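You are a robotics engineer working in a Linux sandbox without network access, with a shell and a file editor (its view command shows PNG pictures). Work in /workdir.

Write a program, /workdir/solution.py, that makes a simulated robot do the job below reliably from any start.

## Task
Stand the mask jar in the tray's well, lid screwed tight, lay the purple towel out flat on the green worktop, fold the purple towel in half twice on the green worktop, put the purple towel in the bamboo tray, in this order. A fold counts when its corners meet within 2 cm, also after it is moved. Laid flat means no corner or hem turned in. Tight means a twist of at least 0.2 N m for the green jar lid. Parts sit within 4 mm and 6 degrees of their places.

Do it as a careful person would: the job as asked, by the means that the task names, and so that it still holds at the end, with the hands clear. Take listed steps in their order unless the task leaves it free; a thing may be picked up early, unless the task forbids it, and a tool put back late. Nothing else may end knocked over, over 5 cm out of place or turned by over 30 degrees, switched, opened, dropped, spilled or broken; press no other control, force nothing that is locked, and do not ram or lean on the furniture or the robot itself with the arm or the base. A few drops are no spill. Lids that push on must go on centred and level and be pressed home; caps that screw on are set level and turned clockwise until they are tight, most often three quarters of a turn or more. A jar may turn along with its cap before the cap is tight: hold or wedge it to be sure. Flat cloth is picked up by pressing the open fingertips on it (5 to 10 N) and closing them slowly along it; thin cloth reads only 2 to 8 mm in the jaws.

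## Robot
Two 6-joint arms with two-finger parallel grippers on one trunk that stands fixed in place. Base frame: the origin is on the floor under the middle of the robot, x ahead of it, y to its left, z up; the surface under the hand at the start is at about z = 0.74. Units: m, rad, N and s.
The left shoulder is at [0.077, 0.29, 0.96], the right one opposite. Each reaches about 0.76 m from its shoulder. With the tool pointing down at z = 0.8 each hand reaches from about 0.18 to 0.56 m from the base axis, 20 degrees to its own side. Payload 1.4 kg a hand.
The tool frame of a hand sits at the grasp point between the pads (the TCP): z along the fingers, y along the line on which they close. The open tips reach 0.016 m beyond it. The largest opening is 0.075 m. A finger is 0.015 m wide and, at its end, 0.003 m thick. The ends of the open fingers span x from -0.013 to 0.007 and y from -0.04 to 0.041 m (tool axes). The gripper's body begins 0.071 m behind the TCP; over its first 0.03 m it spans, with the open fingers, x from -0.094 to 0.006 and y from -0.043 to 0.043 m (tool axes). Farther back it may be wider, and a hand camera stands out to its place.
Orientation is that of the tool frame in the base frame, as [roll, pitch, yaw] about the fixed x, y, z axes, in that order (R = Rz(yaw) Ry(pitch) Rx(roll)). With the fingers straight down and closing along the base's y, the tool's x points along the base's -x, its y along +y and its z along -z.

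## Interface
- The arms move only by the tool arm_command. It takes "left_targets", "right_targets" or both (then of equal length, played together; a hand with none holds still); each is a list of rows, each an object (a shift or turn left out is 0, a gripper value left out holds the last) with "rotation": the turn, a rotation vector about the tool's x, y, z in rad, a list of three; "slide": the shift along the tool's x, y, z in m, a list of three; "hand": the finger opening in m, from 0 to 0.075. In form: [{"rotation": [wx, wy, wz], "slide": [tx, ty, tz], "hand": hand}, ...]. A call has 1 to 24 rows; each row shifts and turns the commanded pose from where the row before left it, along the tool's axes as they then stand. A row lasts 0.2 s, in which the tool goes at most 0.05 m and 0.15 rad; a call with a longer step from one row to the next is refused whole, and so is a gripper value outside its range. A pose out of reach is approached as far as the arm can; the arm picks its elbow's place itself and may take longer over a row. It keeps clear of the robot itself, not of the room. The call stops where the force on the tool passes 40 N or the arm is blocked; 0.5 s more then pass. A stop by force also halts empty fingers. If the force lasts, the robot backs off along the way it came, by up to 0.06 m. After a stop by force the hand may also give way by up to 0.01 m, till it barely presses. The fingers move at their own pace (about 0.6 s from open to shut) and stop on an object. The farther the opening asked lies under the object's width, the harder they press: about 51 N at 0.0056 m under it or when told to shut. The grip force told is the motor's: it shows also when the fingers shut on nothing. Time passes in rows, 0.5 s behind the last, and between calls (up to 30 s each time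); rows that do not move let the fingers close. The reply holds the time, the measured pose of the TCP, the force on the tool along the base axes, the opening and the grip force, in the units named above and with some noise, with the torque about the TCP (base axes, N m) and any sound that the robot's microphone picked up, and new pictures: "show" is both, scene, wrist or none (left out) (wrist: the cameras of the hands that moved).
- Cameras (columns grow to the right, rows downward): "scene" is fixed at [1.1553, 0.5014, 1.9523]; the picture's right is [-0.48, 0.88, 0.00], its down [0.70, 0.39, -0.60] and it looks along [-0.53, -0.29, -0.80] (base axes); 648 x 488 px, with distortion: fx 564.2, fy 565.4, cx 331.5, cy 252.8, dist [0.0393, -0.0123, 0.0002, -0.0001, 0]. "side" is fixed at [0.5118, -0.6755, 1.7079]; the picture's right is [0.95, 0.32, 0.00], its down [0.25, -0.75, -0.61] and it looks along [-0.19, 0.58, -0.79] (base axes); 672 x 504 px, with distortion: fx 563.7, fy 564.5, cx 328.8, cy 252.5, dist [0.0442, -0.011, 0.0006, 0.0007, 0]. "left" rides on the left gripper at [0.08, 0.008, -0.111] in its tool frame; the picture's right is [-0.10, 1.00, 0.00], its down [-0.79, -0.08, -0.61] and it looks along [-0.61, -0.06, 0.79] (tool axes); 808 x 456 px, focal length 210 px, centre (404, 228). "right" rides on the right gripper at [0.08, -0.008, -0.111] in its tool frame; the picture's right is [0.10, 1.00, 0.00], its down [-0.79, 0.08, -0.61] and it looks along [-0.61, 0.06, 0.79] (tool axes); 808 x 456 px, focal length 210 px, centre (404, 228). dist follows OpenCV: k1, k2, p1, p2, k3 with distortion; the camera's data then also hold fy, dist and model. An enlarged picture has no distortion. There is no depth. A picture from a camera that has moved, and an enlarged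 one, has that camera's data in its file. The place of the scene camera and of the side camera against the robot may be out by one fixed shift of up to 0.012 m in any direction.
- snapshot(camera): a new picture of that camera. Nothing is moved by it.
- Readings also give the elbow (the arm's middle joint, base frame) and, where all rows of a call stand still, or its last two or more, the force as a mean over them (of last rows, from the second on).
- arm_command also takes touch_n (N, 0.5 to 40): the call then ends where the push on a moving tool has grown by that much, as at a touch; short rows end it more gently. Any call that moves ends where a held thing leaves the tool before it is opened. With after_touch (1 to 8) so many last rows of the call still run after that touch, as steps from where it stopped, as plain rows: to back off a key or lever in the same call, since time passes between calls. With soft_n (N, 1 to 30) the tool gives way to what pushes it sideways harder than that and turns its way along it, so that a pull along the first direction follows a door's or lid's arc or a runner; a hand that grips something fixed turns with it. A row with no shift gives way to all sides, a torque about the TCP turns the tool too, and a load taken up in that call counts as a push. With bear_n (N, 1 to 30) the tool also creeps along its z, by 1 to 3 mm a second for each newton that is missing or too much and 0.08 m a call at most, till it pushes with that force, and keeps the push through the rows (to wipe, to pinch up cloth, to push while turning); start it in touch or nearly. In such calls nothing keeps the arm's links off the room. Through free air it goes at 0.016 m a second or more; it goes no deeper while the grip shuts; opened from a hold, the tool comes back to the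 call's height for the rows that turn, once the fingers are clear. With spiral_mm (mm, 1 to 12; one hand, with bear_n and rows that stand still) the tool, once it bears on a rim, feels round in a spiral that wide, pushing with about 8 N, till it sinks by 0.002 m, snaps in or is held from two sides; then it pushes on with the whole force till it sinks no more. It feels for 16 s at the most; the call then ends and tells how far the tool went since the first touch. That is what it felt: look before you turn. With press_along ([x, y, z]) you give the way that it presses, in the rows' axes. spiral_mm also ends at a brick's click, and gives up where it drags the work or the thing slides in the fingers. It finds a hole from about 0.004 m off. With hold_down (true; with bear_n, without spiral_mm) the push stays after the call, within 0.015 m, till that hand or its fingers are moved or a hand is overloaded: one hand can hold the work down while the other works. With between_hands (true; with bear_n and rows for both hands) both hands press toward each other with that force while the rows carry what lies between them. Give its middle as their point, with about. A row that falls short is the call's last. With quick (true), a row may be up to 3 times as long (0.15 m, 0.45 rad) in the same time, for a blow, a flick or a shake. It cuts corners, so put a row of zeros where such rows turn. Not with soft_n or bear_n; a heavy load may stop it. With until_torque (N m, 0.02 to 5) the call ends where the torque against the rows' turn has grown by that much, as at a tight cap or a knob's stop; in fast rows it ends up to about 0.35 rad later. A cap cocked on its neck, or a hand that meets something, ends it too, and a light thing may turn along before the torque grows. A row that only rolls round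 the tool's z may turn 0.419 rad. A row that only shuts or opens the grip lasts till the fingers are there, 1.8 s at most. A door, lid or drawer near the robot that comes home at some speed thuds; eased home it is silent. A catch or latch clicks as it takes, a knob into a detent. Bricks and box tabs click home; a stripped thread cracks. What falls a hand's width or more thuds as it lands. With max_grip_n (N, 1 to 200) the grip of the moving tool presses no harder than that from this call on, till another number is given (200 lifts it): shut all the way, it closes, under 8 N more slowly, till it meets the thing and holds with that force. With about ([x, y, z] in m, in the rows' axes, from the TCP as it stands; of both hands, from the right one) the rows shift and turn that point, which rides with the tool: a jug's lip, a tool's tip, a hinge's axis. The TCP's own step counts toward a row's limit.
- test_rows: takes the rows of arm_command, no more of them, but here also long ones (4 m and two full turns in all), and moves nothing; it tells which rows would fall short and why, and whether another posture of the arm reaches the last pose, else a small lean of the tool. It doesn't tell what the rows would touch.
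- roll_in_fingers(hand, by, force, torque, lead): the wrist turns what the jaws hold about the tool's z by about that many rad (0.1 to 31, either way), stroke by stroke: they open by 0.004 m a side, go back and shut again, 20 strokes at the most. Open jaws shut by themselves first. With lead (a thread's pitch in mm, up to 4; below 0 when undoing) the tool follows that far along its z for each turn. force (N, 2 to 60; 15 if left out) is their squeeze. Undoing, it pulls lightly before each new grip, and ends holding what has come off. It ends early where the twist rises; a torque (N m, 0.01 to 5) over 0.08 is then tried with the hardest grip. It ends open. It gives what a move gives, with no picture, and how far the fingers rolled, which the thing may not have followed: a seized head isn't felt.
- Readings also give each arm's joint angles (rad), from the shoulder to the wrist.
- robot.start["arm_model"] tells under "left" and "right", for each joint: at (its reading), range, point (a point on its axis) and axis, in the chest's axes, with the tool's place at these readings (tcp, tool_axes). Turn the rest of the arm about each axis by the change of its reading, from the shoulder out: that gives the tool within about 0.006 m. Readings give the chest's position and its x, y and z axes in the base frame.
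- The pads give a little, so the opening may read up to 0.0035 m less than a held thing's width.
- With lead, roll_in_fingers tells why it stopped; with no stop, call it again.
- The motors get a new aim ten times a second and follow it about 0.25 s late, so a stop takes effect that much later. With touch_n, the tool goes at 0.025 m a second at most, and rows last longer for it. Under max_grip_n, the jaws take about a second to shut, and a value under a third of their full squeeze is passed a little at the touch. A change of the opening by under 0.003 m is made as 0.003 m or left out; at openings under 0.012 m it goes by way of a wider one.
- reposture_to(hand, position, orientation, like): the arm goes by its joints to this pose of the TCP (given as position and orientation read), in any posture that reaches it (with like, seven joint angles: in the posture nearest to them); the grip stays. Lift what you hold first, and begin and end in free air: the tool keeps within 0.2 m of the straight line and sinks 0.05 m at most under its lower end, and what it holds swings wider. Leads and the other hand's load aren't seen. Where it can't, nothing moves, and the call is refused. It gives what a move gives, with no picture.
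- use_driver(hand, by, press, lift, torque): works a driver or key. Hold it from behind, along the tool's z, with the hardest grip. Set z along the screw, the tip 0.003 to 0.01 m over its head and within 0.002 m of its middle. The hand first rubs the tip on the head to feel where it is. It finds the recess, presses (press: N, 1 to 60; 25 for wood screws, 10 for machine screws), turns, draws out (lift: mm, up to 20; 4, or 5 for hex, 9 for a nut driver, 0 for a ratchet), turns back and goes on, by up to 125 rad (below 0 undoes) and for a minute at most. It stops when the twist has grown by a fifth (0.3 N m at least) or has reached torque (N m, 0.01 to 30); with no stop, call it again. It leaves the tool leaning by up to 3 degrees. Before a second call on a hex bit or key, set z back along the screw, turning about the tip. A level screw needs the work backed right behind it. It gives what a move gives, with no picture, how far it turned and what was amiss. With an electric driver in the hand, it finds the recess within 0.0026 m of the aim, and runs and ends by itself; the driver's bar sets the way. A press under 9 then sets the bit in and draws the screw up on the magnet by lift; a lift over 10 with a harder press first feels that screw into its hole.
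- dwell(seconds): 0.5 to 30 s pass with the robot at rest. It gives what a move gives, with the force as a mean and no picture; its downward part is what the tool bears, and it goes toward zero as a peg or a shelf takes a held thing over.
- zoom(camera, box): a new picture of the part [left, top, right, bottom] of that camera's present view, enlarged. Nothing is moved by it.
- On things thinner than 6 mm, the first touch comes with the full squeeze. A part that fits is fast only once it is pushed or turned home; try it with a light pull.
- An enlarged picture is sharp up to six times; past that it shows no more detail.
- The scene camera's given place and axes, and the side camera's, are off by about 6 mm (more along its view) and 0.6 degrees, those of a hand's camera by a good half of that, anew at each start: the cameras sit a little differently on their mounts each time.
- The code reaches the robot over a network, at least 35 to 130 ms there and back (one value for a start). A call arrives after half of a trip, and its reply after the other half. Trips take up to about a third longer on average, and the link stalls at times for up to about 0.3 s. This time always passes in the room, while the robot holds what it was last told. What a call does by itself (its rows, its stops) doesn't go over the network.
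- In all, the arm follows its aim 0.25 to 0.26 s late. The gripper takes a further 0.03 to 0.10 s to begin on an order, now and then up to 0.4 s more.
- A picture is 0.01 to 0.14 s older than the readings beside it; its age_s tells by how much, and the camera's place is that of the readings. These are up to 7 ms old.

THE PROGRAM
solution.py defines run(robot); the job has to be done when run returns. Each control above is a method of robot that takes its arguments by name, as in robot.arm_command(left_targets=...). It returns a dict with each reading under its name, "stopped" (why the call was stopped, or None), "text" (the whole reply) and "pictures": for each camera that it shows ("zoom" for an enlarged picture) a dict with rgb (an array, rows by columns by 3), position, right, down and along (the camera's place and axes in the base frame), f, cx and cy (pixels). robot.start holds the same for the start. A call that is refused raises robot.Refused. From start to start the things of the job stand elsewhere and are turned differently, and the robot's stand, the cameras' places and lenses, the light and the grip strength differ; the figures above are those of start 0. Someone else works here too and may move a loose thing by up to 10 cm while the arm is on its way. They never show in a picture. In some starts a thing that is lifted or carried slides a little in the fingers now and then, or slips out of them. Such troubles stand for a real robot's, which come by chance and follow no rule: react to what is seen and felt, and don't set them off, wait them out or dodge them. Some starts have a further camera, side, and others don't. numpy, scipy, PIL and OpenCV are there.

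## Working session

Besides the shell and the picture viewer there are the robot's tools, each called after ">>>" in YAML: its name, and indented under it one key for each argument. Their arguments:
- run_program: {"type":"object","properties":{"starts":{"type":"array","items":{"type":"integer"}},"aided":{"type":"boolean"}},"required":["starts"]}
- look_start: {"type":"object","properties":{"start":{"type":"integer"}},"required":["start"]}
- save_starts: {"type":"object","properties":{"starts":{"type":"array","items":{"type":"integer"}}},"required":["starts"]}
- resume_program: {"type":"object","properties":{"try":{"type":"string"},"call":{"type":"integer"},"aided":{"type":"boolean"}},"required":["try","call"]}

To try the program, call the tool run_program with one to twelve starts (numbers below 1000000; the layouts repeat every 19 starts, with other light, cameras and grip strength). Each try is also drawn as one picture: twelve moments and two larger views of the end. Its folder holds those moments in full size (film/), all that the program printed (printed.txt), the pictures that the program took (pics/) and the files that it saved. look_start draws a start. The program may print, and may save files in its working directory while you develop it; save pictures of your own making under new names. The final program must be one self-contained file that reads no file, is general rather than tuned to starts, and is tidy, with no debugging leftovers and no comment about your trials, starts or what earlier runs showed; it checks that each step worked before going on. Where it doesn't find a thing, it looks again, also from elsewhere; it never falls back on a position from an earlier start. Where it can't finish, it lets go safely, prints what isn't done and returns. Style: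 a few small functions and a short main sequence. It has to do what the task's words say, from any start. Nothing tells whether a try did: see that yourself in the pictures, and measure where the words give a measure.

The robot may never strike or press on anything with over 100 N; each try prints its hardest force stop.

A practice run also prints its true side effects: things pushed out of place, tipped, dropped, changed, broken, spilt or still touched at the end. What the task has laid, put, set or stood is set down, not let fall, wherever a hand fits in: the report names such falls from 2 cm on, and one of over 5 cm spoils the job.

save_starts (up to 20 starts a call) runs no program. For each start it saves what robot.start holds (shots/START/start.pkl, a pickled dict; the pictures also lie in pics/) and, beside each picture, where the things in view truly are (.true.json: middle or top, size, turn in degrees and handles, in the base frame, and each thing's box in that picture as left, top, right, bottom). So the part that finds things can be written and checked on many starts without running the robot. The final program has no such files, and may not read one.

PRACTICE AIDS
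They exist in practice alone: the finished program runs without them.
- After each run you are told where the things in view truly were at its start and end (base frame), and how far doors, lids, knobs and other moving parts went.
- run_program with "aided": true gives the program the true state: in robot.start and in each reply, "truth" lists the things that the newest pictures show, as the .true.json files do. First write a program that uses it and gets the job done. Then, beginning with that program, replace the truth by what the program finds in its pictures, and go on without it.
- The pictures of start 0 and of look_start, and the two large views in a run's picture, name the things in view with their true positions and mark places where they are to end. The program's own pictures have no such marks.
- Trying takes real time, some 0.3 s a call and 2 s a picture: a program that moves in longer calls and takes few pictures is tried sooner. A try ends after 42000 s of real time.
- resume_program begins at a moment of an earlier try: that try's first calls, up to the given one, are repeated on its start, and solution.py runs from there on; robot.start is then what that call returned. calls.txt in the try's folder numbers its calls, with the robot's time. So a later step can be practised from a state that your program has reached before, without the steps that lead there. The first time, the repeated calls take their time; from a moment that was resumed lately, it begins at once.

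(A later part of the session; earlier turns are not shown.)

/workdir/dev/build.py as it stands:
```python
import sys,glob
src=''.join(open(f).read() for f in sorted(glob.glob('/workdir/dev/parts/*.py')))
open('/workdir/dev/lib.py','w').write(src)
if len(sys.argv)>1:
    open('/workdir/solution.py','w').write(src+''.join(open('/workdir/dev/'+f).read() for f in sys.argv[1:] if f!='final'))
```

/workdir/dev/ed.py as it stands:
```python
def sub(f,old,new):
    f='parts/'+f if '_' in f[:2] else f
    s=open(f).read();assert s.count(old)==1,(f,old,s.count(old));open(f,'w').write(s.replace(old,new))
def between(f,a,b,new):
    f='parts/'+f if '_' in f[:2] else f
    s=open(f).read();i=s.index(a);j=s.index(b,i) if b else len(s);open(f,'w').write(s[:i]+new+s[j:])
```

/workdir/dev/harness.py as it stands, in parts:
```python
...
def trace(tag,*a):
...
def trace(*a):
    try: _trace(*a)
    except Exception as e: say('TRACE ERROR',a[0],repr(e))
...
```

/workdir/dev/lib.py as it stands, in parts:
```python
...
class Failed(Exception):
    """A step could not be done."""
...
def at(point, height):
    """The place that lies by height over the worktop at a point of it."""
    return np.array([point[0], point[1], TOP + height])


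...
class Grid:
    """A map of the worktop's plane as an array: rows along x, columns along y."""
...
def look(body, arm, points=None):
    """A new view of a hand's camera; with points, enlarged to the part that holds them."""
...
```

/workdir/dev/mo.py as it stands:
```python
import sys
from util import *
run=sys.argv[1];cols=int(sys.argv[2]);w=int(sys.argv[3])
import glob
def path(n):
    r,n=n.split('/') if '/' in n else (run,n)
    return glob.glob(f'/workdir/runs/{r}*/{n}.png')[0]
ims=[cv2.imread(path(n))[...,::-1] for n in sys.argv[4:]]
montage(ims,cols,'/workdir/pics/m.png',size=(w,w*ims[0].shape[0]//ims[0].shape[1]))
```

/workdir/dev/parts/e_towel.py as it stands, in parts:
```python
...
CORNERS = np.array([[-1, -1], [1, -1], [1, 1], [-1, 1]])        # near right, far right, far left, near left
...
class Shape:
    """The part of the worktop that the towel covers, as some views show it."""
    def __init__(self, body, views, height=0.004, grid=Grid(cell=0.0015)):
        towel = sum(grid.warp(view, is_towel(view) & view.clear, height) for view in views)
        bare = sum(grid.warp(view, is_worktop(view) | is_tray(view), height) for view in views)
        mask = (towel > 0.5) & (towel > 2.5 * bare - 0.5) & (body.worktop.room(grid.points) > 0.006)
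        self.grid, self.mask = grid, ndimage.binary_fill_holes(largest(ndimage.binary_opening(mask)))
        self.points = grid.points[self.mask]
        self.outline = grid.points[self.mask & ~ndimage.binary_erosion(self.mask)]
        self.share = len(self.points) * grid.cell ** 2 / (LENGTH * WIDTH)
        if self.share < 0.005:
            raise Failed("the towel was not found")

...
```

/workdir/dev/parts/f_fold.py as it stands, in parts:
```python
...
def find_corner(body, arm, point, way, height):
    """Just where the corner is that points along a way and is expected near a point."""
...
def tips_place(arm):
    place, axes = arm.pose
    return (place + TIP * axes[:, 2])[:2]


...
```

```bash
cd /workdir/dev; cat parts/f_fold.py; cat harness.py; cat exp55.py; cat exp63.py
```

```text
# ---------------------------------------------------------------- folding the towel

def find_corner(body, arm, point, way, height):
    """Just where the corner is that points along a way and is expected near a point."""
    view = look(body, arm, [at(point + 0.08 * corner, height) for corner in CORNERS])
    tip = Shape(body, [view], height, Grid(point - 0.075, point + 0.075, 0.0006)).tip(way)
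    trace("corner", view, tip, height)
    if abs(tip - point).max() > 0.06:
        raise Failed("the towel isn't where it was seen")
    return tip


def ease(body, goals):
    """Brings the fingertips to their points, heights and axes, making up for how far the soft arms have stayed off."""
    poses = {arm: fingertips(*goal) for arm, goal in goals.items()}
    poses = {arm: [(place + arm.aimed[0] - arm.pose[0], axes)] for arm, (place, axes) in poses.items()}
    if body.move(poses, step=0.015, rest=2) or not all(map(holds_cloth, goals)):
        raise Failed("the towel was lost on the way")


def tips_place(arm):
    place, axes = arm.pose
    return (place + TIP * axes[:, 2])[:2]


def first_fold(body, shape):
    """Takes both near corners, each with one finger on the worktop beside it, and turns them over onto the far ones."""
    angle, _, tips, _ = shape.survey()
    ahead, left = toward(angle), toward(angle + np.pi / 2)
    near, far = dict(zip(body.arms, tips[[3, 0]])), dict(zip(body.arms, tips[[2, 1]]))
    axes = {arm: facing(angle - arm.sign * np.pi / 2, 0, arm.sign * 0.06) for arm in body.arms}
    inset = {arm: 0.006 * ahead - arm.sign * 0.022 * left for arm in body.arms}
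    body.travel({arm: fingertips(near[arm] + inset[arm], 0.06, axes[arm]) for arm in body.arms}, 0.1, hand=0.055, rest=2)
    near = {arm: find_corner(body, arm, near[arm], angle + arm.sign * 2.36, 0.006) for arm in body.arms}
    press_on(body, {arm: (near[arm] + inset[arm], axes[arm]) for arm in body.arms}, 0.055, 8)
    inset = {arm: tips_place(arm) - near[arm] for arm in body.arms}
    trace("inset", *inset.values())
    shut_on(body, body.arms)
    axes = {arm: facing(-arm.sign * np.pi / 2) for arm in body.arms}
    edge, y = max(0.46, body.worktop.near + 0.2), tips[:, 1].mean()
    half = norm(tips_place(body.left) - tips_place(body.right)) / 2 + 0.004
    lead(body, {arm: [(tips_place(arm), 0.025, axes[arm]), ([edge - 0.2, y + arm.sign * half], 0.095, axes[arm])] for arm in body.arms}, rest=2)
    far = {arm: np.array([edge, y + arm.sign * LENGTH / 2]) for arm in body.arms}
    for path in ((0.1, 0.089), (0.05, 0.074), (0.015, 0.044)), ():
        far = {arm: find_corner(body, arm, far[arm], arm.sign * 0.785, 0.007) for arm in body.arms}
        trace("far", tw(body))
        middle, across = np.mean(list(far.values()), axis=0), unit(far[body.left] - far[body.right])
        ahead = across[::-1] * [1, -1]
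        goals = {arm: middle + (0.014 + arm.sign * half + sum(inset.values()) @ left / 2) * across
                 - (inset[arm] @ toward(angle) + 0.029 - arm.sign * 0.007) * ahead for arm in body.arms}
        axes = {arm: facing(heading(-arm.sign * across)) for arm in body.arms}
        if path:
            lead(body, {arm: [(goals[arm] - by * ahead, height, axes[arm]) for by, height in path] for arm in body.arms}, step=0.02, rest=2)
    ease(body, {arm: (goals[arm], 0.029, axes[arm]) for arm in body.arms})
    trace("landed", *(tips_place(arm) - goals[arm] for arm in body.arms), tw(body))
    body.grip(body.arms, OPEN)
    trace("pairs", "open")
    body.move({arm: [shifted(arm.aimed, [*(0.04 * ahead), 0]), shifted(arm.aimed, [*(0.04 * ahead), 0.06])] for arm in body.arms}, step=0.015)
    trace("pairs", "FOLD1")


def farthest(view, y, low, high):
    """How far forward the cloth reaches between two heights, taking it to lie in the upright plane at y."""
    cloth = ndimage.binary_opening(is_towel(view) & view.clear, iterations=2)
    rays = view.rays(np.argwhere(cloth)[:, ::-1])
    x, _, z = (view.place + rays * (y - view.place[1]) / rays[:, 1:2]).T
    return max(x[(z > TOP + low) & (z < TOP + high)], default=np.nan)


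P2 = dict(D=0.011, w=0.03, s=0.033, h=0.039, force=11, roll=0.1)
def second_fold(body, shape):
    """The right hand takes the strip's right end, draws the strip toward itself and turns that end over onto the other."""
    arm, angle = body.right, shape.rectangle((WIDTH / 2, LENGTH))[1]
    ahead, left = toward(angle), toward(angle + np.pi / 2)
    corner, inset = shape.tip(angle - 1.1), P2['D'] * left - P2['w'] * ahead
    axes = facing(angle, 0.15, P2['roll'])
    body.travel({arm: fingertips(corner + inset, 0.07, axes)}, 0.1, hand=OPEN, rest=2)
    corner = find_corner(body, arm, corner, angle - 1.25, 0.007)
    press_on(body, {arm: (corner + inset, axes)}, OPEN, P2['force'], layers=2)
    inset = (tips_place(arm) - corner) @ np.c_[ahead, left]
    trace("inset", inset)
    shut_on(body, [arm])
    if arm.gap < 0.006:
        raise Failed("the fingers caught one layer only")
    end, along = find_tray(body)
    x, rim = tips_place(arm)[0], (end - 0.172 * along)[1] + 0.095
    axes = facing(0, 0.15)
    lead(body, {arm: [(tips_place(arm), 0.025, axes), ([x, rim], 0.115, axes), ([x, rim - 0.05], 0.175, axes),
                      ([x, rim + 0.1], 0.14, axes)]}, rest=2)
    corner = find_corner(body, arm, np.array([x + 0.045, rim + 0.255]), 0.785, 0.013)
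    goal = corner + [inset[0], -inset[1] - P2['s']]
    body.travel({body.left: (at(corner + [-0.035, 0.17], 0.08), facing(-np.pi / 2, 0.45))}, 0.1, hand=OPEN, rest=0)
    lead(body, {arm: [(goal - [0, 0.05], 0.094, axes), (goal - [0, 0.012], 0.055, axes)]}, step=0.02, rest=2)
    corner, tips = find_corner(body, arm, corner, 0.785, 0.013), tips_place(arm)
    view = look(body, body.left, surroundings(corner, 0.1))
    beyond = farthest(view, tips[1], 0.05, 0.12) - farthest(view, corner[1], -0.005, 0.02)
    trace("beyond", beyond, view)
    if not abs(beyond) < 0.04:
        raise Failed("the towel's ends were not seen together")
    goal = np.array([tips[0] - beyond - 0.005, corner[1] - inset[1] - P2['s']])
    ease(body, {arm: (goal, P2['h'], axes)})
    trace("landed", tips_place(arm) - goal); trace("stack", "held")
    body.grip([arm], OPEN)
    trace("stack", "open")
    body.go(arm, shifted(arm.aimed, [0, 0.05, 0]), shifted(arm.aimed, [0, 0.04, 0.065]), step=0.015)
    trace("stack", "FOLD2")


# ---------------------------------------------------------------- putting the towel in the tray

def turn_packet(body, shape):
    """Presses on the folded towel and slides it round, so that it lies along the tray with its open side toward it."""
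    arm, (end, along) = body.right, find_tray(body)
    corners, angle = shape.rectangle((0.145, 0.228))
    start, goal = corners.mean(0), end - 0.208 * along + 0.24 * toward(heading(along) + np.pi / 2)
    press_on(body, {arm: (start, facing(angle + 1.3))}, OPEN, 5, layers=4)
    body.go(arm, *(pressing(arm, point, facing(yaw + 1.3), 5, 4) for point, yaw in
                   zip(np.linspace(start, goal, 5), np.linspace(angle, heading(along) - np.pi / 2, 5))), step=0.02)
    body.go(arm, raised(arm.aimed, 0.08))
    trace("stack", "TURNED")


def draw_into_tray(body, shape):
    """Takes the folded towel by all layers of its open side and draws it over the rim."""
    arm, (end, along) = body.right, find_tray(body)
    corners, angle = shape.rectangle((0.228, 0.145))
    middle, left, axes = end - 0.198 * along, toward(heading(along) + np.pi / 2), facing(heading(along))
    point = corners[:2].mean(0) + 0.01 * along + 0.021 * toward(angle + np.pi / 2)
    pinch(body, {arm: (point, facing(angle, 0, 0.15))}, OPEN, 12, layers=2.5)
    if arm.gap < 0.012:
        raise Failed("the fingers did not catch all layers")
    way = ((0.135, 0.05), (0.07, 0.055), (0.02, 0.04), (-0.03, 0.03))
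    lead(body, {arm: [(point, 0.025, facing(angle)), *((middle + by * left, height, axes) for by, height in way)]}, step=0.02, rest=2)
    body.grip([arm], OPEN)
    body.go(arm, *(shifted(arm.aimed, [*(-0.03 * left), height]) for height in (0.012, 0.08)), step=0.015)
    trace("stack", "END")


import pickle, os, time
np.set_printoptions(suppress=True, precision=1, linewidth=200)
OUT = open('dev.txt', 'w')
def say(*a):
    print(*a, file=OUT, flush=True)
class Counting:
    def __init__(s, r): s.watch = 0; s.r = r; s.n = 0; s.truth = {}; s.note(r.start)
    def note(s, reply):
        for t in reply.get('truth') or []: s.truth[t['name']] = t
    def __getattr__(s, k):
        f = getattr(s.r, k)
        if k in ('start', 'Refused'): return f
        def g(**kw):
            if k=='arm_command' and 'show' not in kw and getattr(s,'watch',0): kw['show']='wrist'
            s.n += 1; reply = f(**kw); s.note(reply)
            odd = [l[:300] for l in reply['text'].split('\n') if not l.startswith(('left_', 'right_', 'chest', 't:', 'left joints allow', 'right joints allow', 'stops so far', 'picture'))]
            if odd and k not in ('snapshot', 'zoom', 'test_rows'): say('  !', s.n, k, odd)
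            return reply
        return g
def save_state(b, **extra):
    st = dict(arms=[{k: v for k, v in a.__dict__.items() if k not in('reply','load')} for a in b.arms], top=b.worktop.numbers, n=b.robot.n, truth=b.robot.truth,
              extra={**getattr(b, 'extra', {}), **extra}, model=b.start0)
    b.extra = st['extra']
    pickle.dump(st, open(f'state_{b.robot.n}.pkl', 'wb')); pass
def begin(robot, state=None):
    r = Counting(robot)
    if state is None:
        b = Body(r); b.start0 = {k: v for k, v in robot.start.items() if k != 'pictures'}; b.views = survey(b)
        keep_all('views',b.views)
        T = r.truth; c = T.get('green worktop', {}).get('top'); w = b.worktop
        b.extra = {}
        if c:
            mid = np.array([w.far - .305 - .003, (w.left + w.right) / 2 + .001]); b.extra['gauge'] = (np.array(c[:2]), mid, w.numbers[0])
        save_state(b); return b
    st = pickle.load(open(state, 'rb')); b = Body.__new__(Body); b.robot = r; r.n = st['n']; r.truth = {**st['truth'], **r.truth}
    b.left, b.right = b.arms = Arm.__new__(Arm), Arm.__new__(Arm)
    for a, d in zip(b.arms, st['arms']): a.__dict__.update(d)
    b.worktop = Worktop(st['top']); b.extra = st['extra']; b.start0 = st['model']; b.reply = robot.start
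    if 'left_position' in robot.start: b.take(robot.start)
    return b
def mine(b, p):
    c, mid, yaw = b.extra['gauge']; p = np.array(p, float); out = p.copy()
    out[..., :2] = (p[..., :2] - c + mid) @ turn([0, 0, yaw])[:2, :2].T; return out
def true_of(b, name, key='centre'): return mine(b, b.robot.truth[name][key])
def keep(name, v):
    d = dict(rgb=v.rgb, focal=v.focal, centre=v.centre, place=v.place, axes=v.axes, colour=v.arm.colour, arm=v.arm.side if v.arm else None)
    pickle.dump(d, open(name + '.view', 'wb'))
def tell(b, arm, tag=''):
    r = b.reply; s = arm.side
    say(b.robot.n, tag, 't', r['t'], 'p', (arm.pose[0] - TOP * UP) * 1e3, 'F', r.get(s + '_mean force', r[s + '_wrist_force']), 'Tq', r[s + '_wrist_torque'], 'gap', r[s + '_finger_gap'], r[s + '_grip_force'], 'miss', (arm.measured[0] - arm.aim[0]) * 1e3)
def box(c,r,h): return np.array([[c[0]+i*r,c[1]+j*r,TOP+k*h] for i in(-1,1) for j in(-1,1) for k in(0,1)])
def towel(b,tag=''):
    t=b.robot.truth['purple towel'];c=mine(b,t['own_corners'])
    say('   towel',tag,((c-TOP*UP)*1e3).round().astype(int).tolist(),'top',round(t['top_z']-TOP,3),'open',t['lies_open'],'sides',norm(c-np.roll(c,-1,0))*1e3,{k:v for k,v in t.items() if k not in('name','centre','corners','top_z','own_corners','lies_open','box')})
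    return c
def shot(b,name,cam='scene'):
    r=b.robot.snapshot(camera=cam);cv2.imwrite(name+'.png',r['pictures'][cam]['rgb'][...,::-1])
def pinch0(b,spots,opening=.04,depth=.004,rows=5):
    b.move({a:[(at(p,.06),F)] for a,(p,F) in spots.items()},hand=opening,rest=0)
    b.move({a:[(at(p,.03),F),(at(p,depth),F)] for a,(p,F) in spots.items()},rest=2,step=.015)
    for a in spots: tell(b,a,'pressed')
    b.send({a:[{'hand':h} for h in np.linspace(opening,0,rows+1)[1:].tolist()]+[{}] for a in spots},show='wrist')
    for a in spots: tell(b,a,'shut')
def depth(a,p,force): return force*norm(np.array(p[:2])-a.points[1][:2])**2/60
def pinch1(b,spots,opening=.05,force=8,layers=1,grip=30,above=.06):
    h=.018+.003*layers
    b.move({a:[(at(p,above),F)] for a,(p,F) in spots.items()},hand=opening,rest=0)
    b.move({a:[(at(p,h+.012),F),(at(p,h-depth(a,p,force)),F)] for a,(p,F) in spots.items()},rest=1,step=.015)
    for a in spots: tell(b,a,'pressed')
    b.send({a:[{'hand':0},{}] for a in spots},max_grip_n=grip)
    for a in spots: tell(b,a,'shut')
def fold1(b,c):
    L,R=b.arms;far={R:c[1,:2],L:c[2,:2]}
    P={a:far[a]+[-.033,-a.sign*.014] for a in b.arms}
    F=lambda a:facing(-a.sign*np.pi/2)
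    pinch1(b,{a:(P[a],F(a)) for a in b.arms},opening=.045)
    yc=(P[L][1]+P[R][1])/2
    def both(*path,**k): return b.move({a:[(at([x if x else P[a][0],yc+a.sign*.208 if x else P[a][1]],h),F(a)) for x,h in path] for a in b.arms},**k)
    both((0,.04),(.48,.2),(.52,.31),step=.03,rest=2)
    both((.44,.26),(.31,.13),step=.03,rest=1);shot(b,'f1a');c=towel(b)
    free={R:c[0,:2],L:c[3,:2]}
    def fin(*path,**k): return b.move({a:[(at(free[a]+[dx,-a.sign*.011],h),F(a)) for dx,h in path] for a in b.arms},**k)
    fin((-.11,.105),(-.065,.06),(-.048,.035),(-.048,.012),step=.02);shot(b,'f1b');towel(b);tell(b,L);tell(b,R)
    fin((-.014,.012),step=.006,hand=(.004,.07));tell(b,L);tell(b,R)
    fin((-.014,.06),(-.06,.16));shot(b,'f1c');return towel(b,'FOLD1')
def spread(c): return "spread %.0f"%(max(norm(c[i,:2]-c[j,:2]) for i in range(4) for j in range(i))*1e3)
def purple(v): return norm(v.tint-[-.54,-.78])<.35
def rect_of(b,views,h=.008):
    g=Grid();m=largest(g.share(views,lambda v:purple(v)&(v.beside_hand()>0),h)[0]>.3)
    r=cv2.minAreaRect((g.points[m]*1e3).astype(np.float32));p=cv2.boxPoints(r)/1e3
    say('rect',(p*1e3).round().tolist());return p
def scoop_pose(arm,point,way,tilt,h,opening=OPEN,flip=1):
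    F=facing(heading(way)-flip*np.pi/2,0,flip*tilt)
    low=-np.sign(F[2,1])
    return at(point,h)-F@[0,low*(opening/2+.003),TIP],F
def crease_pose(pin,way,gap,tilt,h,flip=1):
    F=facing(heading(way)-flip*np.pi/2,0,flip*tilt)
    return at(pin,h)-F@[0,flip*(gap/2+.0015),TIP],F
def crease_grip(b,arm,e,way,D=.05,t0=.15,t1=.15,force=7,flip=1,n=14):
    pin=e+D*way;h=.012-depth(arm,pin,force)
    b.go(arm,crease_pose(pin,way,OPEN,t0,.07,flip),hand=OPEN,rest=0)
    b.go(arm,crease_pose(pin,way,OPEN,t0,.035,flip),crease_pose(pin,way,OPEN,t0,h,flip),step=.012);tell(b,arm,'pressed')
    gaps=np.linspace(OPEN,.018,n+1)[1:]
    rows,arm.aim=arm.rows_to([crease_pose(pin,way,g,t,h,flip) for g,t in zip(gaps,np.linspace(t0,t1,n+1)[1:])])
    for r,g in zip(rows,gaps): r['hand']=float(g)
    b.send({arm:rows});tell(b,arm,'narrow')
    b.send({arm:[{'hand':0},{}]},max_grip_n=30);tell(b,arm,'shut')
def pattern(b,u,tag=''):
    t=b.robot.truth['purple towel'];c=mine(b,t['own_corners']);d=(c[:,:2]-c[:,:2].mean(0))*1e3;u=toward(u)
    say('   ',tag,'at',(c.mean(0)[:2]*1e3).round(),'along',(d@u).round(),'across',(d@[-u[1],u[0]]).round(),'z',((c[:,2]-TOP)*1e3).round(),spread(c),'top',round(t['top_z']-TOP,3))
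    return c
def stack(b,u,tag='',order=(1,0,3,2)):
    t=b.robot.truth['purple towel'];c=mine(b,t['own_corners'])[list(order)];d=(c[:,:2]-c[:,:2].mean(0))*1e3;u=toward(u);I=lambda a:np.round(a).astype(int).tolist()
    say(tag,'at',I(c.mean(0)[:2]*1e3),'along',I(d@u),'across',I(d@[-u[1],u[0]]),'z',I((c[:,2]-TOP)*1e3),spread(c))
    return c
def rpy(arm):
    F=arm.pose[1];z=F[:,2];return np.round([np.arcsin(z[0]),np.arcsin(z[1]),heading(-F[:,0])],2).tolist()
def flip2(b,D=.05,w=.03,s=.03,tilt=0.,pitch=.15,rim=-.253,pics=True):
    L,R=b.arms;c=towel(b)
    b.go(L,(at([.3,.33],.22),facing(0)))
    u=unit(c[2:,:2].mean(0)-c[:2,:2].mean(0));n=np.array([u[1],-u[0]]);A=heading(n)
    P=c[:2,:2].mean(0)-w*n+(D-.039)*u
    pinch1(b,{R:(P,facing(A,pitch,.1))},opening=.075,layers=2,force=11);towel(b)
    if pics: keep('p',look(b,R,box(R.pose[0],.05,.04)))
    def go(*path,**k): return b.go(R,*[(at(p,h),facing(A,pitch,r)) for p,h,r in path],**k)
    go((P,.04,.1),([P[0],rim+.0],.13,0),([P[0],rim-.05],.19,0),step=.025);c=towel(b)
    if pics: shot(b,'s2')
    E=c[2:,:2].mean(0);u=toward(np.pi/2);n=toward(0);A=0
    T=E-w*n
    go((T-.22*u,.17,0),(T-.15*u,.155,0),step=.025);c=towel(b);E=c[2:,:2].mean(0);T=E-w*n
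    if pics: shot(b,'s3');keep('q',look(b,R))
    go((T-.09*u,.11,-tilt/2),(T-s*u,.055,-tilt),step=.02);towel(b);tell(b,R);say(rpy(R))
    if pics: shot(b,'s4');keep('r',look(b,R,box(R.pose[0],.06,.04)))
    b.send({R:[{'hand':.075},{}]});shot(b,'s5');stack(b,np.pi/2,'open',(2,3,0,1))
    go((T+(.05-s)*u,.055,-tilt),step=.015)
    go((T+(.04-s)*u,.12,0),(T-.1*u-.03*n,.2,0));shot(b,'s6');return stack(b,np.pi/2,'FOLD2',(2,3,0,1))
def grab(b,arm,e,way,D=.055,tilt=.15,force=7):
    P=e+(D-.039)*way
    pinch1(b,{arm:(P,facing(heading(way)-np.pi/2,0,tilt))},opening=.075,layers=2.5,force=force)
    return P
def flip1(b,D=.035,w=.022,s=.02,shear=.007,goal=.45,op=.055,pics=True,hold=False):
    L,R=b.arms;c=towel(b);c=c[:,:2]
    o=np.argsort(c[:,0]);near=c[o[:2]][np.argsort(-c[o[:2],1])];fi=o[2:][np.argsort(-c[o[2:],1])]
    P={a:near[k]+[D-op/2-.0015,-a.sign*w] for k,a in enumerate(b.arms)}
    F=lambda a,r=0:facing(-a.sign*np.pi/2,0,a.sign*r)
    pinch1(b,{a:(P[a],F(a,.06)) for a in b.arms},opening=op,force=8);towel(b)
    if pics: keep('f1p',look(b,L,box(L.pose[0],.05,.04)))
    def both(f,*path,**k): return b.move({a:[(at(f[a]+[dx,0],h),F(a)) for dx,h in path] for a in b.arms},**k)
    both(P,(0,.04),step=.025,rest=0)
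    G={a:np.array([goal-.2,P[a][1]]) for a in b.arms}
    both(G,(0,.11),step=.025);c=towel(b)[:,:2]
    if pics: shot(b,'f1a')
    T={a:c[fi[k]]+[0,shear-a.sign*(w+.002)] for k,a in enumerate(b.arms)}
    both(T,(-.14,.105),(-.09,.09),(-.055,.06),(-s,.045),step=.02);towel(b);tell(b,L);tell(b,R)
    if pics: shot(b,'f1b');keep('f1q',look(b,L,box(L.pose[0],.05,.04)))
    if hold: return T
    b.send({a:[{'hand':.075},{}] for a in b.arms})
    both(T,(0,.045),(0,.1),(-.1,.18));shot(b,'f1c');return towel(b,'FOLD1')
def into_tray(b,c,A,near,yc,D=.06,w=.035,pics=True):
    L,R=b.arms;O=(2,3,0,1);u=toward(A);n=toward(A-np.pi/2)
    P=c[:,:2].mean(0)-w*n-(D-.039)*u
    pinch1(b,{R:(P,facing(A-np.pi/2,.25,-.15))},opening=.075,layers=2.5,force=12)
    def go(name,*path,**k):
        b.go(R,*[(at([x,y],h),facing(np.radians(a),0,r)) for x,y,h,a,r in path],**{'step':.02,**k})
        if name and pics: shot(b,name);stack(b,np.radians(path[-1][3]+90),name,O)
    y=yc+.065-w;a=np.degrees(A)-90
    go('',(*P,.06,a,0),(P[0]-.02,P[1]-.05,.15,0,0),(.37,-.15,.25,0,0))
    go('t2',(near+.2,y,.25,90,0),(near+.24,y,.245,90,0),rest=3)
    go('t3',(near+.24,y,.215,90,0),(near+.175,y,.18,90,0),(near+.11,y,.11,90,0),(near+.07,y,.055,90,0))
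    b.send({R:[{'hand':.075},{}]});go('t4',(near+.069,y,.055,90,0))
    go('t5',(near+.035,y,.06,90,.2),(near+.01,y,.07,90,.45),step=.012);tell(b,R)
    go('',(near+.04,y,.13,90,.3),(.36,-.15,.2,0,0),step=.035);shot(b,'t6');stack(b,np.pi,'END',O)

def keep_all(name,views):
    pickle.dump([dict(rgb=v.rgb, focal=v.focal, centre=v.centre, place=v.place, axes=v.axes, colour=v.arm.colour, arm=v.arm.side) for v in views],open(name+'.pkl','wb'))
TR={'n':0,'b':None}
def mosaic(b,shape,views,name):
    g=Grid((.17,-.33),(.75,.4),.0012);acc=np.zeros(g.shape+(3,));W=np.zeros(g.shape)
    for v in views:
        w=g.warp(v,v.clear&(v.beside_hand()>0),.004)**4/(1e-3+(norm(g.points-v.place[:2])/(v.place[2]-TOP))**2+.1)**6+1e-12*g.warp(v,v.clear,.004)
        acc+=w[...,None]*g.warp(v,v.rgb,.004);W+=w
    I=np.clip(acc/np.maximum(W,1e-20)[...,None]*1.2,0,255).astype(np.uint8)
    cs,_=cv2.findContours((shape.grid.read(shape.mask,g.points)>.5).astype(np.uint8),cv2.RETR_EXTERNAL,cv2.CHAIN_APPROX_NONE);cv2.drawContours(I,cs,-1,(255,255,0),1)
    if 'purple towel' in b.robot.truth and 'gauge' in b.extra:
        for k,p in enumerate(g.index(mine(b,b.robot.truth['purple towel']['own_corners']))): cv2.circle(I,(int(p[1]),int(p[0])),3,[(255,0,0),(0,255,255),(255,255,255),(0,0,0)][k],-1)
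    cv2.imwrite(name+'.png',I[::-1,::-1,::-1])
def tw(b):
    if 'purple towel' not in b.robot.truth or 'gauge' not in b.extra: return ''
    t=b.robot.truth['purple towel'];c=mine(b,t['own_corners'])
    return f"{((c-TOP*UP)*1e3).round().astype(int).tolist()} open {t['lies_open']} top {round((t['top_z']-TOP)*1e3)}".replace(', ',' ')
def trace(tag,*a):
    b=TR['b'];out=[]
    if tag=='held' or b is None: return
    if tag=='shot': shot(b,f's{b.robot.n+1}');say(b.robot.n,'shot',tw(b));return
    if tag=='shape':
        mosaic(b,a[0],a[1],f'o{b.robot.n}');keep_all(f'views_{b.robot.n}',a[1]);save_state(b);say(b.robot.n,'shape %.3f'%a[0].share,tw(b),*a[2:]);return
    if a and isinstance(a[0],View):
        v,th,pose=a[:3];I=v.rgb.copy()
        for p in v.pixels(pose[0]+th.points@pose[1].T): cv2.circle(I,(int(p[0]+.5),int(p[1]+.5)),1,(255,0,0),-1)
        TR['n']+=1;cv2.imwrite(f"m{TR['n']}.png",I[::-1,::-1,::-1]);keep(f"m{TR['n']}",v);out.append(f"[m{TR['n']}] {th.name}")
        a=((pose[0]-TOP*UP),)+a[3:]
    for x in a:
        if isinstance(x,Arm):
            r=b.reply;out.append(f"{x.side[0]} {np.round((x.pose[0]-TOP*UP)*1e3).astype(int).tolist()} {rpy(x)} Fz {r[x.side+'_wrist_force'][2]} gap {x.gap*1e3:.1f}".replace(', ',' '))
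        elif isinstance(x,tuple): out.append(str(np.round((x[0]-TOP*UP)*1e3,1)))
        elif isinstance(x,np.ndarray): out.append(str(np.round(x*1e3,1)))
        elif isinstance(x,float): out.append(f'{x:.4g}' if abs(x)<.1 else f'{x:.2f}')
        else: out.append(str(x))
    say(b.robot.n,tag,*out)
    if tag=='step': save_state(b,tight=b.tight);keep_all(f'views_{b.robot.n}',b.views)
    T=b.robot.truth
    if getattr(b.robot,'watch',0) and tag in('turned','down','lid above seat','tight','seated','aligned') and 'mask jar' in T:
        say('      true',*[f"{n[-3:]} {np.round((true_of(b,n)-TOP*UP)*1e3).astype(int)} yaw {T[n]['yaw']} tilt {T[n]['tilt']}" for n in('green jar lid','mask jar')])
def find_state(robot):
    import glob
    if robot.start['t']==0: return None
    j=np.r_[np.array(robot.start['left_joint angles'])[JOINTS],np.array(robot.start['right_joint angles'])[JOINTS]]
    for f in sorted(glob.glob('/workdir/runs/0[5-9]*/state_*.pkl')+glob.glob('/workdir/runs/[1-9]*/state_*.pkl')):
        try: st=pickle.load(open(f,'rb'))
        except Exception: continue
        if abs(np.r_[st['arms'][0]['joints'],st['arms'][1]['joints']]-j).max()<1e-6: say('from',f);return f
    raise RuntimeError('no state')
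_begin=begin
def begin(*a):
    if len(a)==1: a=(a[0],find_state(a[0]))
    b=_begin(*a);TR['b']=b
    for arm in b.arms: arm.__dict__.setdefault('lost',False);arm.__dict__.setdefault('load',None)
    return b

def tr(b,tag):
    b.robot.snapshot(camera='left');T=b.robot.truth
    l,j=np.array(T['green jar lid']['centre']),np.array(T['mask jar']['centre'])
    say('   TRUE',tag,'lid-jar',(l-j)*1e3,'jar',j*1e3,'tilt',T['green jar lid']['tilt'],T['mask jar']['tilt'])

def zshot(b,name,lo=(.15,-.25,0),hi=(.6,.3,.4),cam='scene'):
    p=b.start0.get('cams',{}).get(cam) if 0 else None
    if 'cam' not in TR: TR['cam']=b.robot.snapshot(camera=cam)['pictures'][cam]
    p=TR['cam'];X=np.array([[x,y,TOP+z] for x in(lo[0],hi[0]) for y in(lo[1],hi[1]) for z in(lo[2],hi[2])])-p['position']
    u=np.c_[p['cx']+p['f']*(X@p['right'])/(X@p['along']),p['cy']+p['f']*(X@p['down'])/(X@p['along'])]
    H,W=p['rgb'].shape[:2];m=(u.min(0)+u.max(0))/2;h=min(1,max(np.ptp(u,axis=0)/[W,H]))*np.array([W,H])/2;m=np.clip(m,h,[W,H]-h)
    r=b.robot.zoom(camera=cam,box=[int(v) for v in(*(m-h),*(m+h))]);cv2.imwrite(name+'.png',r['pictures']['zoom']['rgb'][...,::-1]);say(b.robot.n,name,tw(b),'gaps %.1f %.1f'%(b.left.gap*1e3,b.right.gap*1e3))
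_trace=trace
def trace(*a):
    try: _trace(*a)
    except Exception as e: say('TRACE ERROR',a[0],repr(e))
def fresh(b):
    b.robot.snapshot(camera='scene');return mine(b,b.robot.truth['purple towel']['own_corners'])
def pairs(b,tag):
    c=fresh(b);o=np.argsort(c[:,1]);I=lambda a:np.round(a*1e3).astype(int).tolist();out=[]
    top=TR.get('top',[0,3])
    for p in (o[:2],o[2:]):
        p=sorted(p,key=lambda k:k in top);out+=[I(c[p[1],:2]-c[p[0],:2]),'z',I(c[p,2]-TOP)]
    say(b.robot.n,tag,'top-bottom R/L',*out,'at',I(c[o[0],:2]),I(c[o[3],:2]))
def stack2(b,tag):
    c=fresh(b);t=b.robot.truth['purple towel'];u=heading(c[:,:2].mean(0)-mine(b,t['centre'])[:2])-.57
    u=np.round(u/(np.pi/2)+(.0))*np.pi/2 if abs(wrap(4*u))<1.2 else u
    stack(b,heading(c[:,:2].mean(0)-mine(b,t['centre'])[:2])+.57 if TR.get('free') else np.round((heading(c[:,:2].mean(0)-mine(b,t['centre'])[:2])+.57)/(np.pi/2))*np.pi/2,f'{b.robot.n} {tag}',(2,3,0,1))
_trace2=trace
def trace(tag,*a):
    b=TR['b']
    try:
        if tag=='corner':
            v,tip,h=a;I=v.rgb.copy();p=v.pixels(at(tip,h));cv2.circle(I,(int(p[0]+.5),int(p[1]+.5)),3,(255,255,0),-1);cv2.imwrite(f'c{b.robot.n}.png',I[::-1,::-1,::-1]);keep(f'c{b.robot.n}',v);pickle.dump((tip,mine(b,b.robot.truth['purple towel']['own_corners']) if b.robot.truth else None),open(f'c{b.robot.n}.true','wb'))
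            if 'purple towel' in b.robot.truth:
                c=mine(b,b.robot.truth['purple towel']['own_corners'])[:,:2];d=(tip-c)*1e3
                say(b.robot.n,'corner',v.arm.side[0],np.round(tip*1e3),'seen-true',[(k,*np.round(d[k],1).tolist()) for k in range(4) if norm(d[k])<45])
        elif tag=='look': v=look(b,a[0],[at(a[1]+.06*c,.01) for c in CORNERS]);keep(f'l{b.robot.n}',v);cv2.imwrite(f'l{b.robot.n}.png',v.rgb[::-1,::-1,::-1])
        elif tag=='pairs': pairs(b,a[0])
        elif tag=='stack': stack2(b,a[0])
        else: _trace2(tag,*a)
    except Exception as e: say('TRACE ERROR',tag,repr(e))
_trace3=trace
def trace(tag,*a):
    b=TR['b']
    if tag=='pic':
        p=a[0].pose[0];zshot(b,f'p{b.robot.n}',(p[0]-.08,p[1]-.07,0),(p[0]+.08,p[1]+.12,.08))
    else: _trace3(tag,*a)
_trace4=trace
def trace(tag,*a):
    b=TR['b']
    if tag=='beyond':
        v=a[1];cv2.imwrite(f'l{b.robot.n}.png',v.rgb[::-1,::-1,::-1]);keep(f'l{b.robot.n}',v);out=''
        if 'purple towel' in b.robot.truth: c=mine(b,b.robot.truth['purple towel']['own_corners']);out='true %.1f'%((c[:2,0].max()-c[2:,0].max())*1e3)
        say(b.robot.n,'beyond %.1f'%(a[0]*1e3),out)
    else: _trace4(tag,*a)
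def run(robot):
    t=time.time();b=begin(robot);b.tight=False;b.swept=0
    try:
        if robot.start['t']==0: persist(b,jar_step,put_back,9)
        say('JAR DONE',b.robot.n)
        persist(b,spread_step,lay_down,8)
        say('FLAT',b.robot.n)
        first_fold(b,Shape(b,b.views))
        second_fold(b,see_towel(b,.008))
        turn_packet(b,see_towel(b,.015))
        draw_into_tray(b,see_towel(b,.015))
        see_towel(b,.02)
    except Failed as e: print(e);say('FAILED',e)
    except Exception:
        import traceback;say(traceback.format_exc())
    save_state(b);say('wall',time.time()-t,b.reply['t'])
def run(robot):
    t=time.time();b=begin(robot);P2.update(D=.004)
    try:
        second_fold(b,see_towel(b,.008))
        turn_packet(b,see_towel(b,.015))
        draw_into_tray(b,see_towel(b,.015));b.travel({b.right:station(b.right,REST)});c=fresh(b).mean(0);zshot(b,'p999',(c[0]-.23,c[1]-.03,0),(c[0]+.03,c[1]+.16,.03))
    except Exception:
        import traceback;say(traceback.format_exc())
```

```bash
cd /workdir/dev; sed -i 's/P2.update(D=.004)/P2.update(D=.009)/' exp63.py; python3 build.py harness.py exp63.py; cat fs.sh ts.sh; ls ../runs | tail -20
```

```text
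# fold log: sh fs.sh folder
sed -E 's/ +/ /g; s/\[\[.*\]\] open/open/; s/\[[-0-9. ]*\] Fz/Fz/g; s/, / /g' ../runs/$1/dev.txt | grep -v -E ' [ap][0-9]+ |shape|far open|end open|^from' | cut -c1-150
# towel log of a run: sh ts.sh run start
sed -n '/JAR DONE/,$p' ../runs/$1_start$2/dev.txt | sed -E 's/ +/ /g; s/\[\[.*\]\] open/open/; s/\[[-0-9. ]*\] Fz/Fz/g; s/approached as far as the arm can//' | cut -c1-${3:-150}
066_start66
066_start67
066_start68
066_start69
067_start66
068_start31
068_start37
068_start39
068_start42
068_start49
068_start51
068_start62
068_start68
068_start69
069_start57
070_start64
071_start64
072_start64
073_start64
074_start57
```

>>> resume_program:
  try: "066_start57"
  call: 174
  aided: true

```text
start 57: the program ran to its end; ended at 317 s after 16 calls; force stops 0; side effects: fa towel is still touched; picture: runs/075_start57/film.png
truly, at the start (base frame, m): mask jar middle [0.412, 0.37, 0.764], turned 0.0 degrees; green jar lid middle [0.506, 0.371, 0.747], turned 146.0 degrees; purple towel middle [0.357, 0.093, 0.764], its own corners [[0.27, 0.072, 0.743], [0.391, -0.031, 0.743], [0.471, 0.134, 0.743], [0.257, 0.111, 0.765]], 26% lying open; green worktop top [0.435, -0.012, 0.74], turned -90.0 degrees; tray top [0.301, -0.348, 0.745], turned -90.0 degrees; bamboo tray middle [0.337, -0.348, 0.753], turned -90.0 degrees; tester wipe middle [0.404, 0.517, 0.804], its own corners [[0.373, 0.55, 0.803], [0.375, 0.49, 0.803], [0.435, 0.484, 0.803], [0.433, 0.544, 0.803]], 100% lying open; compact lid middle [0.305, 0.57, 0.814], turned to -0.0 degrees (shut 0.0, open 115.0); blush compact middle [0.305, 0.57, 0.805], turned -90.0 degrees
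truly, at the end (base frame, m): mask jar middle [0.469, -0.348, 0.769], turned -125.0 degrees; green jar lid middle [0.469, -0.348, 0.791], turned 179.0 degrees; purple towel middle [0.417, -0.09, 0.759], its own corners [[0.482, -0.047, 0.814], [0.474, -0.05, 0.796], [0.483, 0.016, 0.745], [0.477, 0.022, 0.756]], 27% lying open; green worktop top [0.435, -0.012, 0.74], turned -90.0 degrees; tray top [0.3, -0.348, 0.745], turned -90.0 degrees; tester wipe middle [0.404, 0.517, 0.804], its own corners [[0.373, 0.55, 0.803], [0.375, 0.49, 0.803], [0.435, 0.484, 0.803], [0.433, 0.544, 0.803]], 100% lying open; bamboo tray middle [0.337, -0.348, 0.753], turned -90.0 degrees; compact lid middle [0.305, 0.57, 0.814], turned to -0.0 degrees (shut 0.0, open 115.0); blush compact middle [0.305, 0.57, 0.805], turned -90.0 degrees; glass cloth middle [0.538, 0.588, 0.803], its own corners [[0.459, 0.66, 0.804], [0.467, 0.512, 0.803], [0.614, 0.517, 0.803], [0.606, 0.665, 0.803]], 100% lying open; polish shaker cord middle [0.834, -0.032, 0.952]; polish shaker plug middle [0.792, -0.04, 1.04], turned 90.0 degrees; stray mascara middle [0.395, 0.63, 0.86], turned 0.0 degrees; finished work tray middle [0.865, 0.28, 0.942], turned 90.0 degrees
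truly, parts that move: compact lid turns from 0 (shut) to 115 (open) degrees: -0 at the start, -0 to -0 on the way, -0 at the end
```

```bash
cd /workdir/dev; sh fs.sh 075_start57
```

```text
180 corner r [ 460. -171.] seen-true [(0 -7.1 -3.3) (1 -2.1 3.6)]
182 inset [-31.4 6.7]
183 pinch r [431 -157 18] Fz 9.5 gap 14.0
186 corner r [485. 25.] seen-true [(2 -4.9 10.2) (3 1.0 4.2)]
190 corner r [557. -11.] seen-true []
Traceback (most recent call last):
 File "solution.py" line 1804 in run
 second_fold(b,see_towel(b,.008))
 ~~~~~~~~~~~^^^^^^^^^^^^^^^^^^^^^
 File "solution.py" line 1467 in second_fold
 corner tips = find_corner(body arm corner 0.785 0.013) tips_place(arm)
 ~~~~~~~~~~~^^^^^^^^^^^^^^^^^^^^^^^^^^^^^^^^^
 File "solution.py" line 1382 in find_corner
 raise Failed("the towel isn't where it was seen")
<run_path>.Failed: the towel isn't where it was seen
```

```bash
cd /workdir/dev; python3 mo.py 075_start57 2 600 c186 c190
```

```text
(no output)
```

View /workdir/pics/m.png

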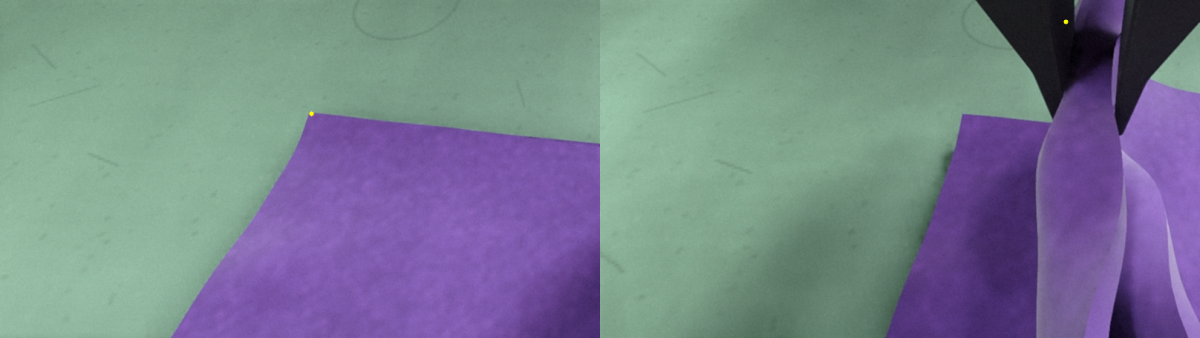

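```bash
cd /workdir/dev; python3 - <<'E'
from ed import *
between('f_fold.py','def find_corner','def ease','''def find_corner(body, arm, point, way, height, reach=0.075):
    """Just where the corner is that points along a way and is expected within reach of a point."""
    view = look(body, arm, [at(point + 0.08 * corner, height) for corner in CORNERS])
    tip = Shape(body, [view], height, Grid(point - reach, point + reach, 0.0006)).tip(way)
    trace("corner", view, tip, height)
    if abs(tip - point).max() > 0.8 * reach:
        raise Failed("the towel isn't where it was seen")
    return tip


''')
sub('f_fold.py',"corner, tips = find_corner(body, arm, corner, 0.785, 0.013), tips_place(arm)","corner, tips = find_corner(body, arm, corner, 0.95, 0.013, 0.025), tips_place(arm)")
sub('e_towel.py',"if self.share < 0.005:","if len(self.points) < 100:")
E
sed -n 1,20p parts/f_fold.py; python3 build.py harness.py exp63.py
```

```text
# ---------------------------------------------------------------- folding the towel

def find_corner(body, arm, point, way, height, reach=0.075):
    """Just where the corner is that points along a way and is expected within reach of a point."""
    view = look(body, arm, [at(point + 0.08 * corner, height) for corner in CORNERS])
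    tip = Shape(body, [view], height, Grid(point - reach, point + reach, 0.0006)).tip(way)
    trace("corner", view, tip, height)
    if abs(tip - point).max() > 0.8 * reach:
        raise Failed("the towel isn't where it was seen")
    return tip


def ease(body, goals):
    """Brings the fingertips to their points, heights and axes, making up for how far the soft arms have stayed off."""
    poses = {arm: fingertips(*goal) for arm, goal in goals.items()}
    poses = {arm: [(place + arm.aimed[0] - arm.pose[0], axes)] for arm, (place, axes) in poses.items()}
    if body.move(poses, step=0.015, rest=2) or not all(map(holds_cloth, goals)):
        raise Failed("the towel was lost on the way")
```

>>> resume_program:
  try: "066_start57"
  call: 174
  aided: true

```text
start 57: the program ran to its end; ended at 369 s after 47 calls; force stops 0; side effects: none; picture: runs/076_start57/film.png
truly, at the start (base frame, m): mask jar middle [0.412, 0.37, 0.764], turned 0.0 degrees; green jar lid middle [0.506, 0.371, 0.747], turned 146.0 degrees; purple towel middle [0.357, 0.093, 0.764], its own corners [[0.27, 0.072, 0.743], [0.391, -0.031, 0.743], [0.471, 0.134, 0.743], [0.257, 0.111, 0.765]], 26% lying open; green worktop top [0.435, -0.012, 0.74], turned -90.0 degrees; tray top [0.301, -0.348, 0.745], turned -90.0 degrees; bamboo tray middle [0.337, -0.348, 0.753], turned -90.0 degrees; tester wipe middle [0.404, 0.517, 0.804], its own corners [[0.373, 0.55, 0.803], [0.375, 0.49, 0.803], [0.435, 0.484, 0.803], [0.433, 0.544, 0.803]], 100% lying open; compact lid middle [0.305, 0.57, 0.814], turned to -0.0 degrees (shut 0.0, open 115.0); blush compact middle [0.305, 0.57, 0.805], turned -90.0 degrees
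truly, at the end (base frame, m): mask jar middle [0.469, -0.348, 0.769], turned -125.0 degrees; green jar lid middle [0.469, -0.348, 0.791], turned 179.0 degrees; purple towel middle [0.298, -0.341, 0.757], its own corners [[0.398, -0.416, 0.756], [0.383, -0.42, 0.764], [0.388, -0.397, 0.748], [0.403, -0.396, 0.753]], 27% lying open; green worktop top [0.435, -0.012, 0.74], turned -90.0 degrees; tray top [0.3, -0.348, 0.745], turned -90.0 degrees; compact lid middle [0.305, 0.57, 0.814], turned to -0.0 degrees (shut 0.0, open 115.0); blush compact middle [0.305, 0.57, 0.805], turned -90.0 degrees; tester wipe middle [0.404, 0.517, 0.804], its own corners [[0.373, 0.55, 0.803], [0.375, 0.49, 0.803], [0.435, 0.484, 0.803], [0.433, 0.544, 0.803]], 100% lying open; bamboo tray middle [0.337, -0.348, 0.753], turned -90.0 degrees; stray mascara middle [0.395, 0.63, 0.86], turned 0.0 degrees; pink scent flask middle [0.275, -0.633, 0.774], turned -85.0 degrees; tester brush middle [0.338, 0.687, 0.808], turned 86.0 degrees; atomiser pump middle [0.425, -0.653, 0.782], turned -90.0 degrees; purple scent flask middle [0.291, -0.703, 0.774], turned -87.0 degrees; glass cloth middle [0.538, 0.588, 0.803], its own corners [[0.459, 0.66, 0.804], [0.467, 0.512, 0.803], [0.614, 0.517, 0.803], [0.606, 0.665, 0.803]], 100% lying open; tester brush middle [0.338, 0.727, 0.808], turned 86.0 degrees
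truly, parts that move: compact lid turns from 0 (shut) to 115 (open) degrees: -0 at the start, -0 to -0 on the way, -0 at the end
```

```bash
cd /workdir/dev; sh fs.sh 076_start57; ls ../runs/076_start57
```

```text
180 corner r [ 461. -171.] seen-true [(0 -6.5 -3.3) (1 -1.5 3.6)]
182 inset [-31.1 6.8]
183 pinch r [431 -158 18] Fz 9.2 gap 13.6
186 corner r [487. 26.] seen-true [(2 -4.8 10.9) (3 1.2 4.9)]
190 corner r [487. 25.] seen-true [(2 -4.8 10.2) (3 1.1 4.2)]
192 beyond 4.2 true -4.3
193 landed [2.7 0.7]
194 held at [481 -2] along [24 30 -24 -30] across [-6 0 0 6] z [5 15 66 42] spread 61
196 open at [486 26] along [-3 3 8 -7] across [-2 3 -3 1] z [4 9 14 31] spread 16
198 FOLD2 at [486 26] along [-3 3 8 -7] across [-2 3 -3 1] z [4 9 14 31] spread 16
207 TURNED at [426 -161] along [-2 4 7 -9] across [-2 4 -2 -1] z [4 9 14 30] spread 16
213 pinch r [335 -149 23] Fz 6.4 gap 14.0
217 END at [398 -408] along [-5 10 5 -10] across [10 11 -9 -13] z [8 13 16 24] spread 31
c180.png
c180.true
c180.view
c186.png
c186.true
c186.view
c190.png
c190.true
c190.view
calls.txt
dev.txt
film
film.png
l192.png
l192.view
o177.png
o201.png
o210.png
p999.png
pics
printed.txt
solution.py
state_177.pkl
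state_201.pkl
state_210.pkl
views_177.pkl
views_201.pkl
views_210.pkl
```

```bash
cd /workdir/dev; python3 mo.py 076_start57 3 520 l192 o210 p999
```

```text
(no output)
```

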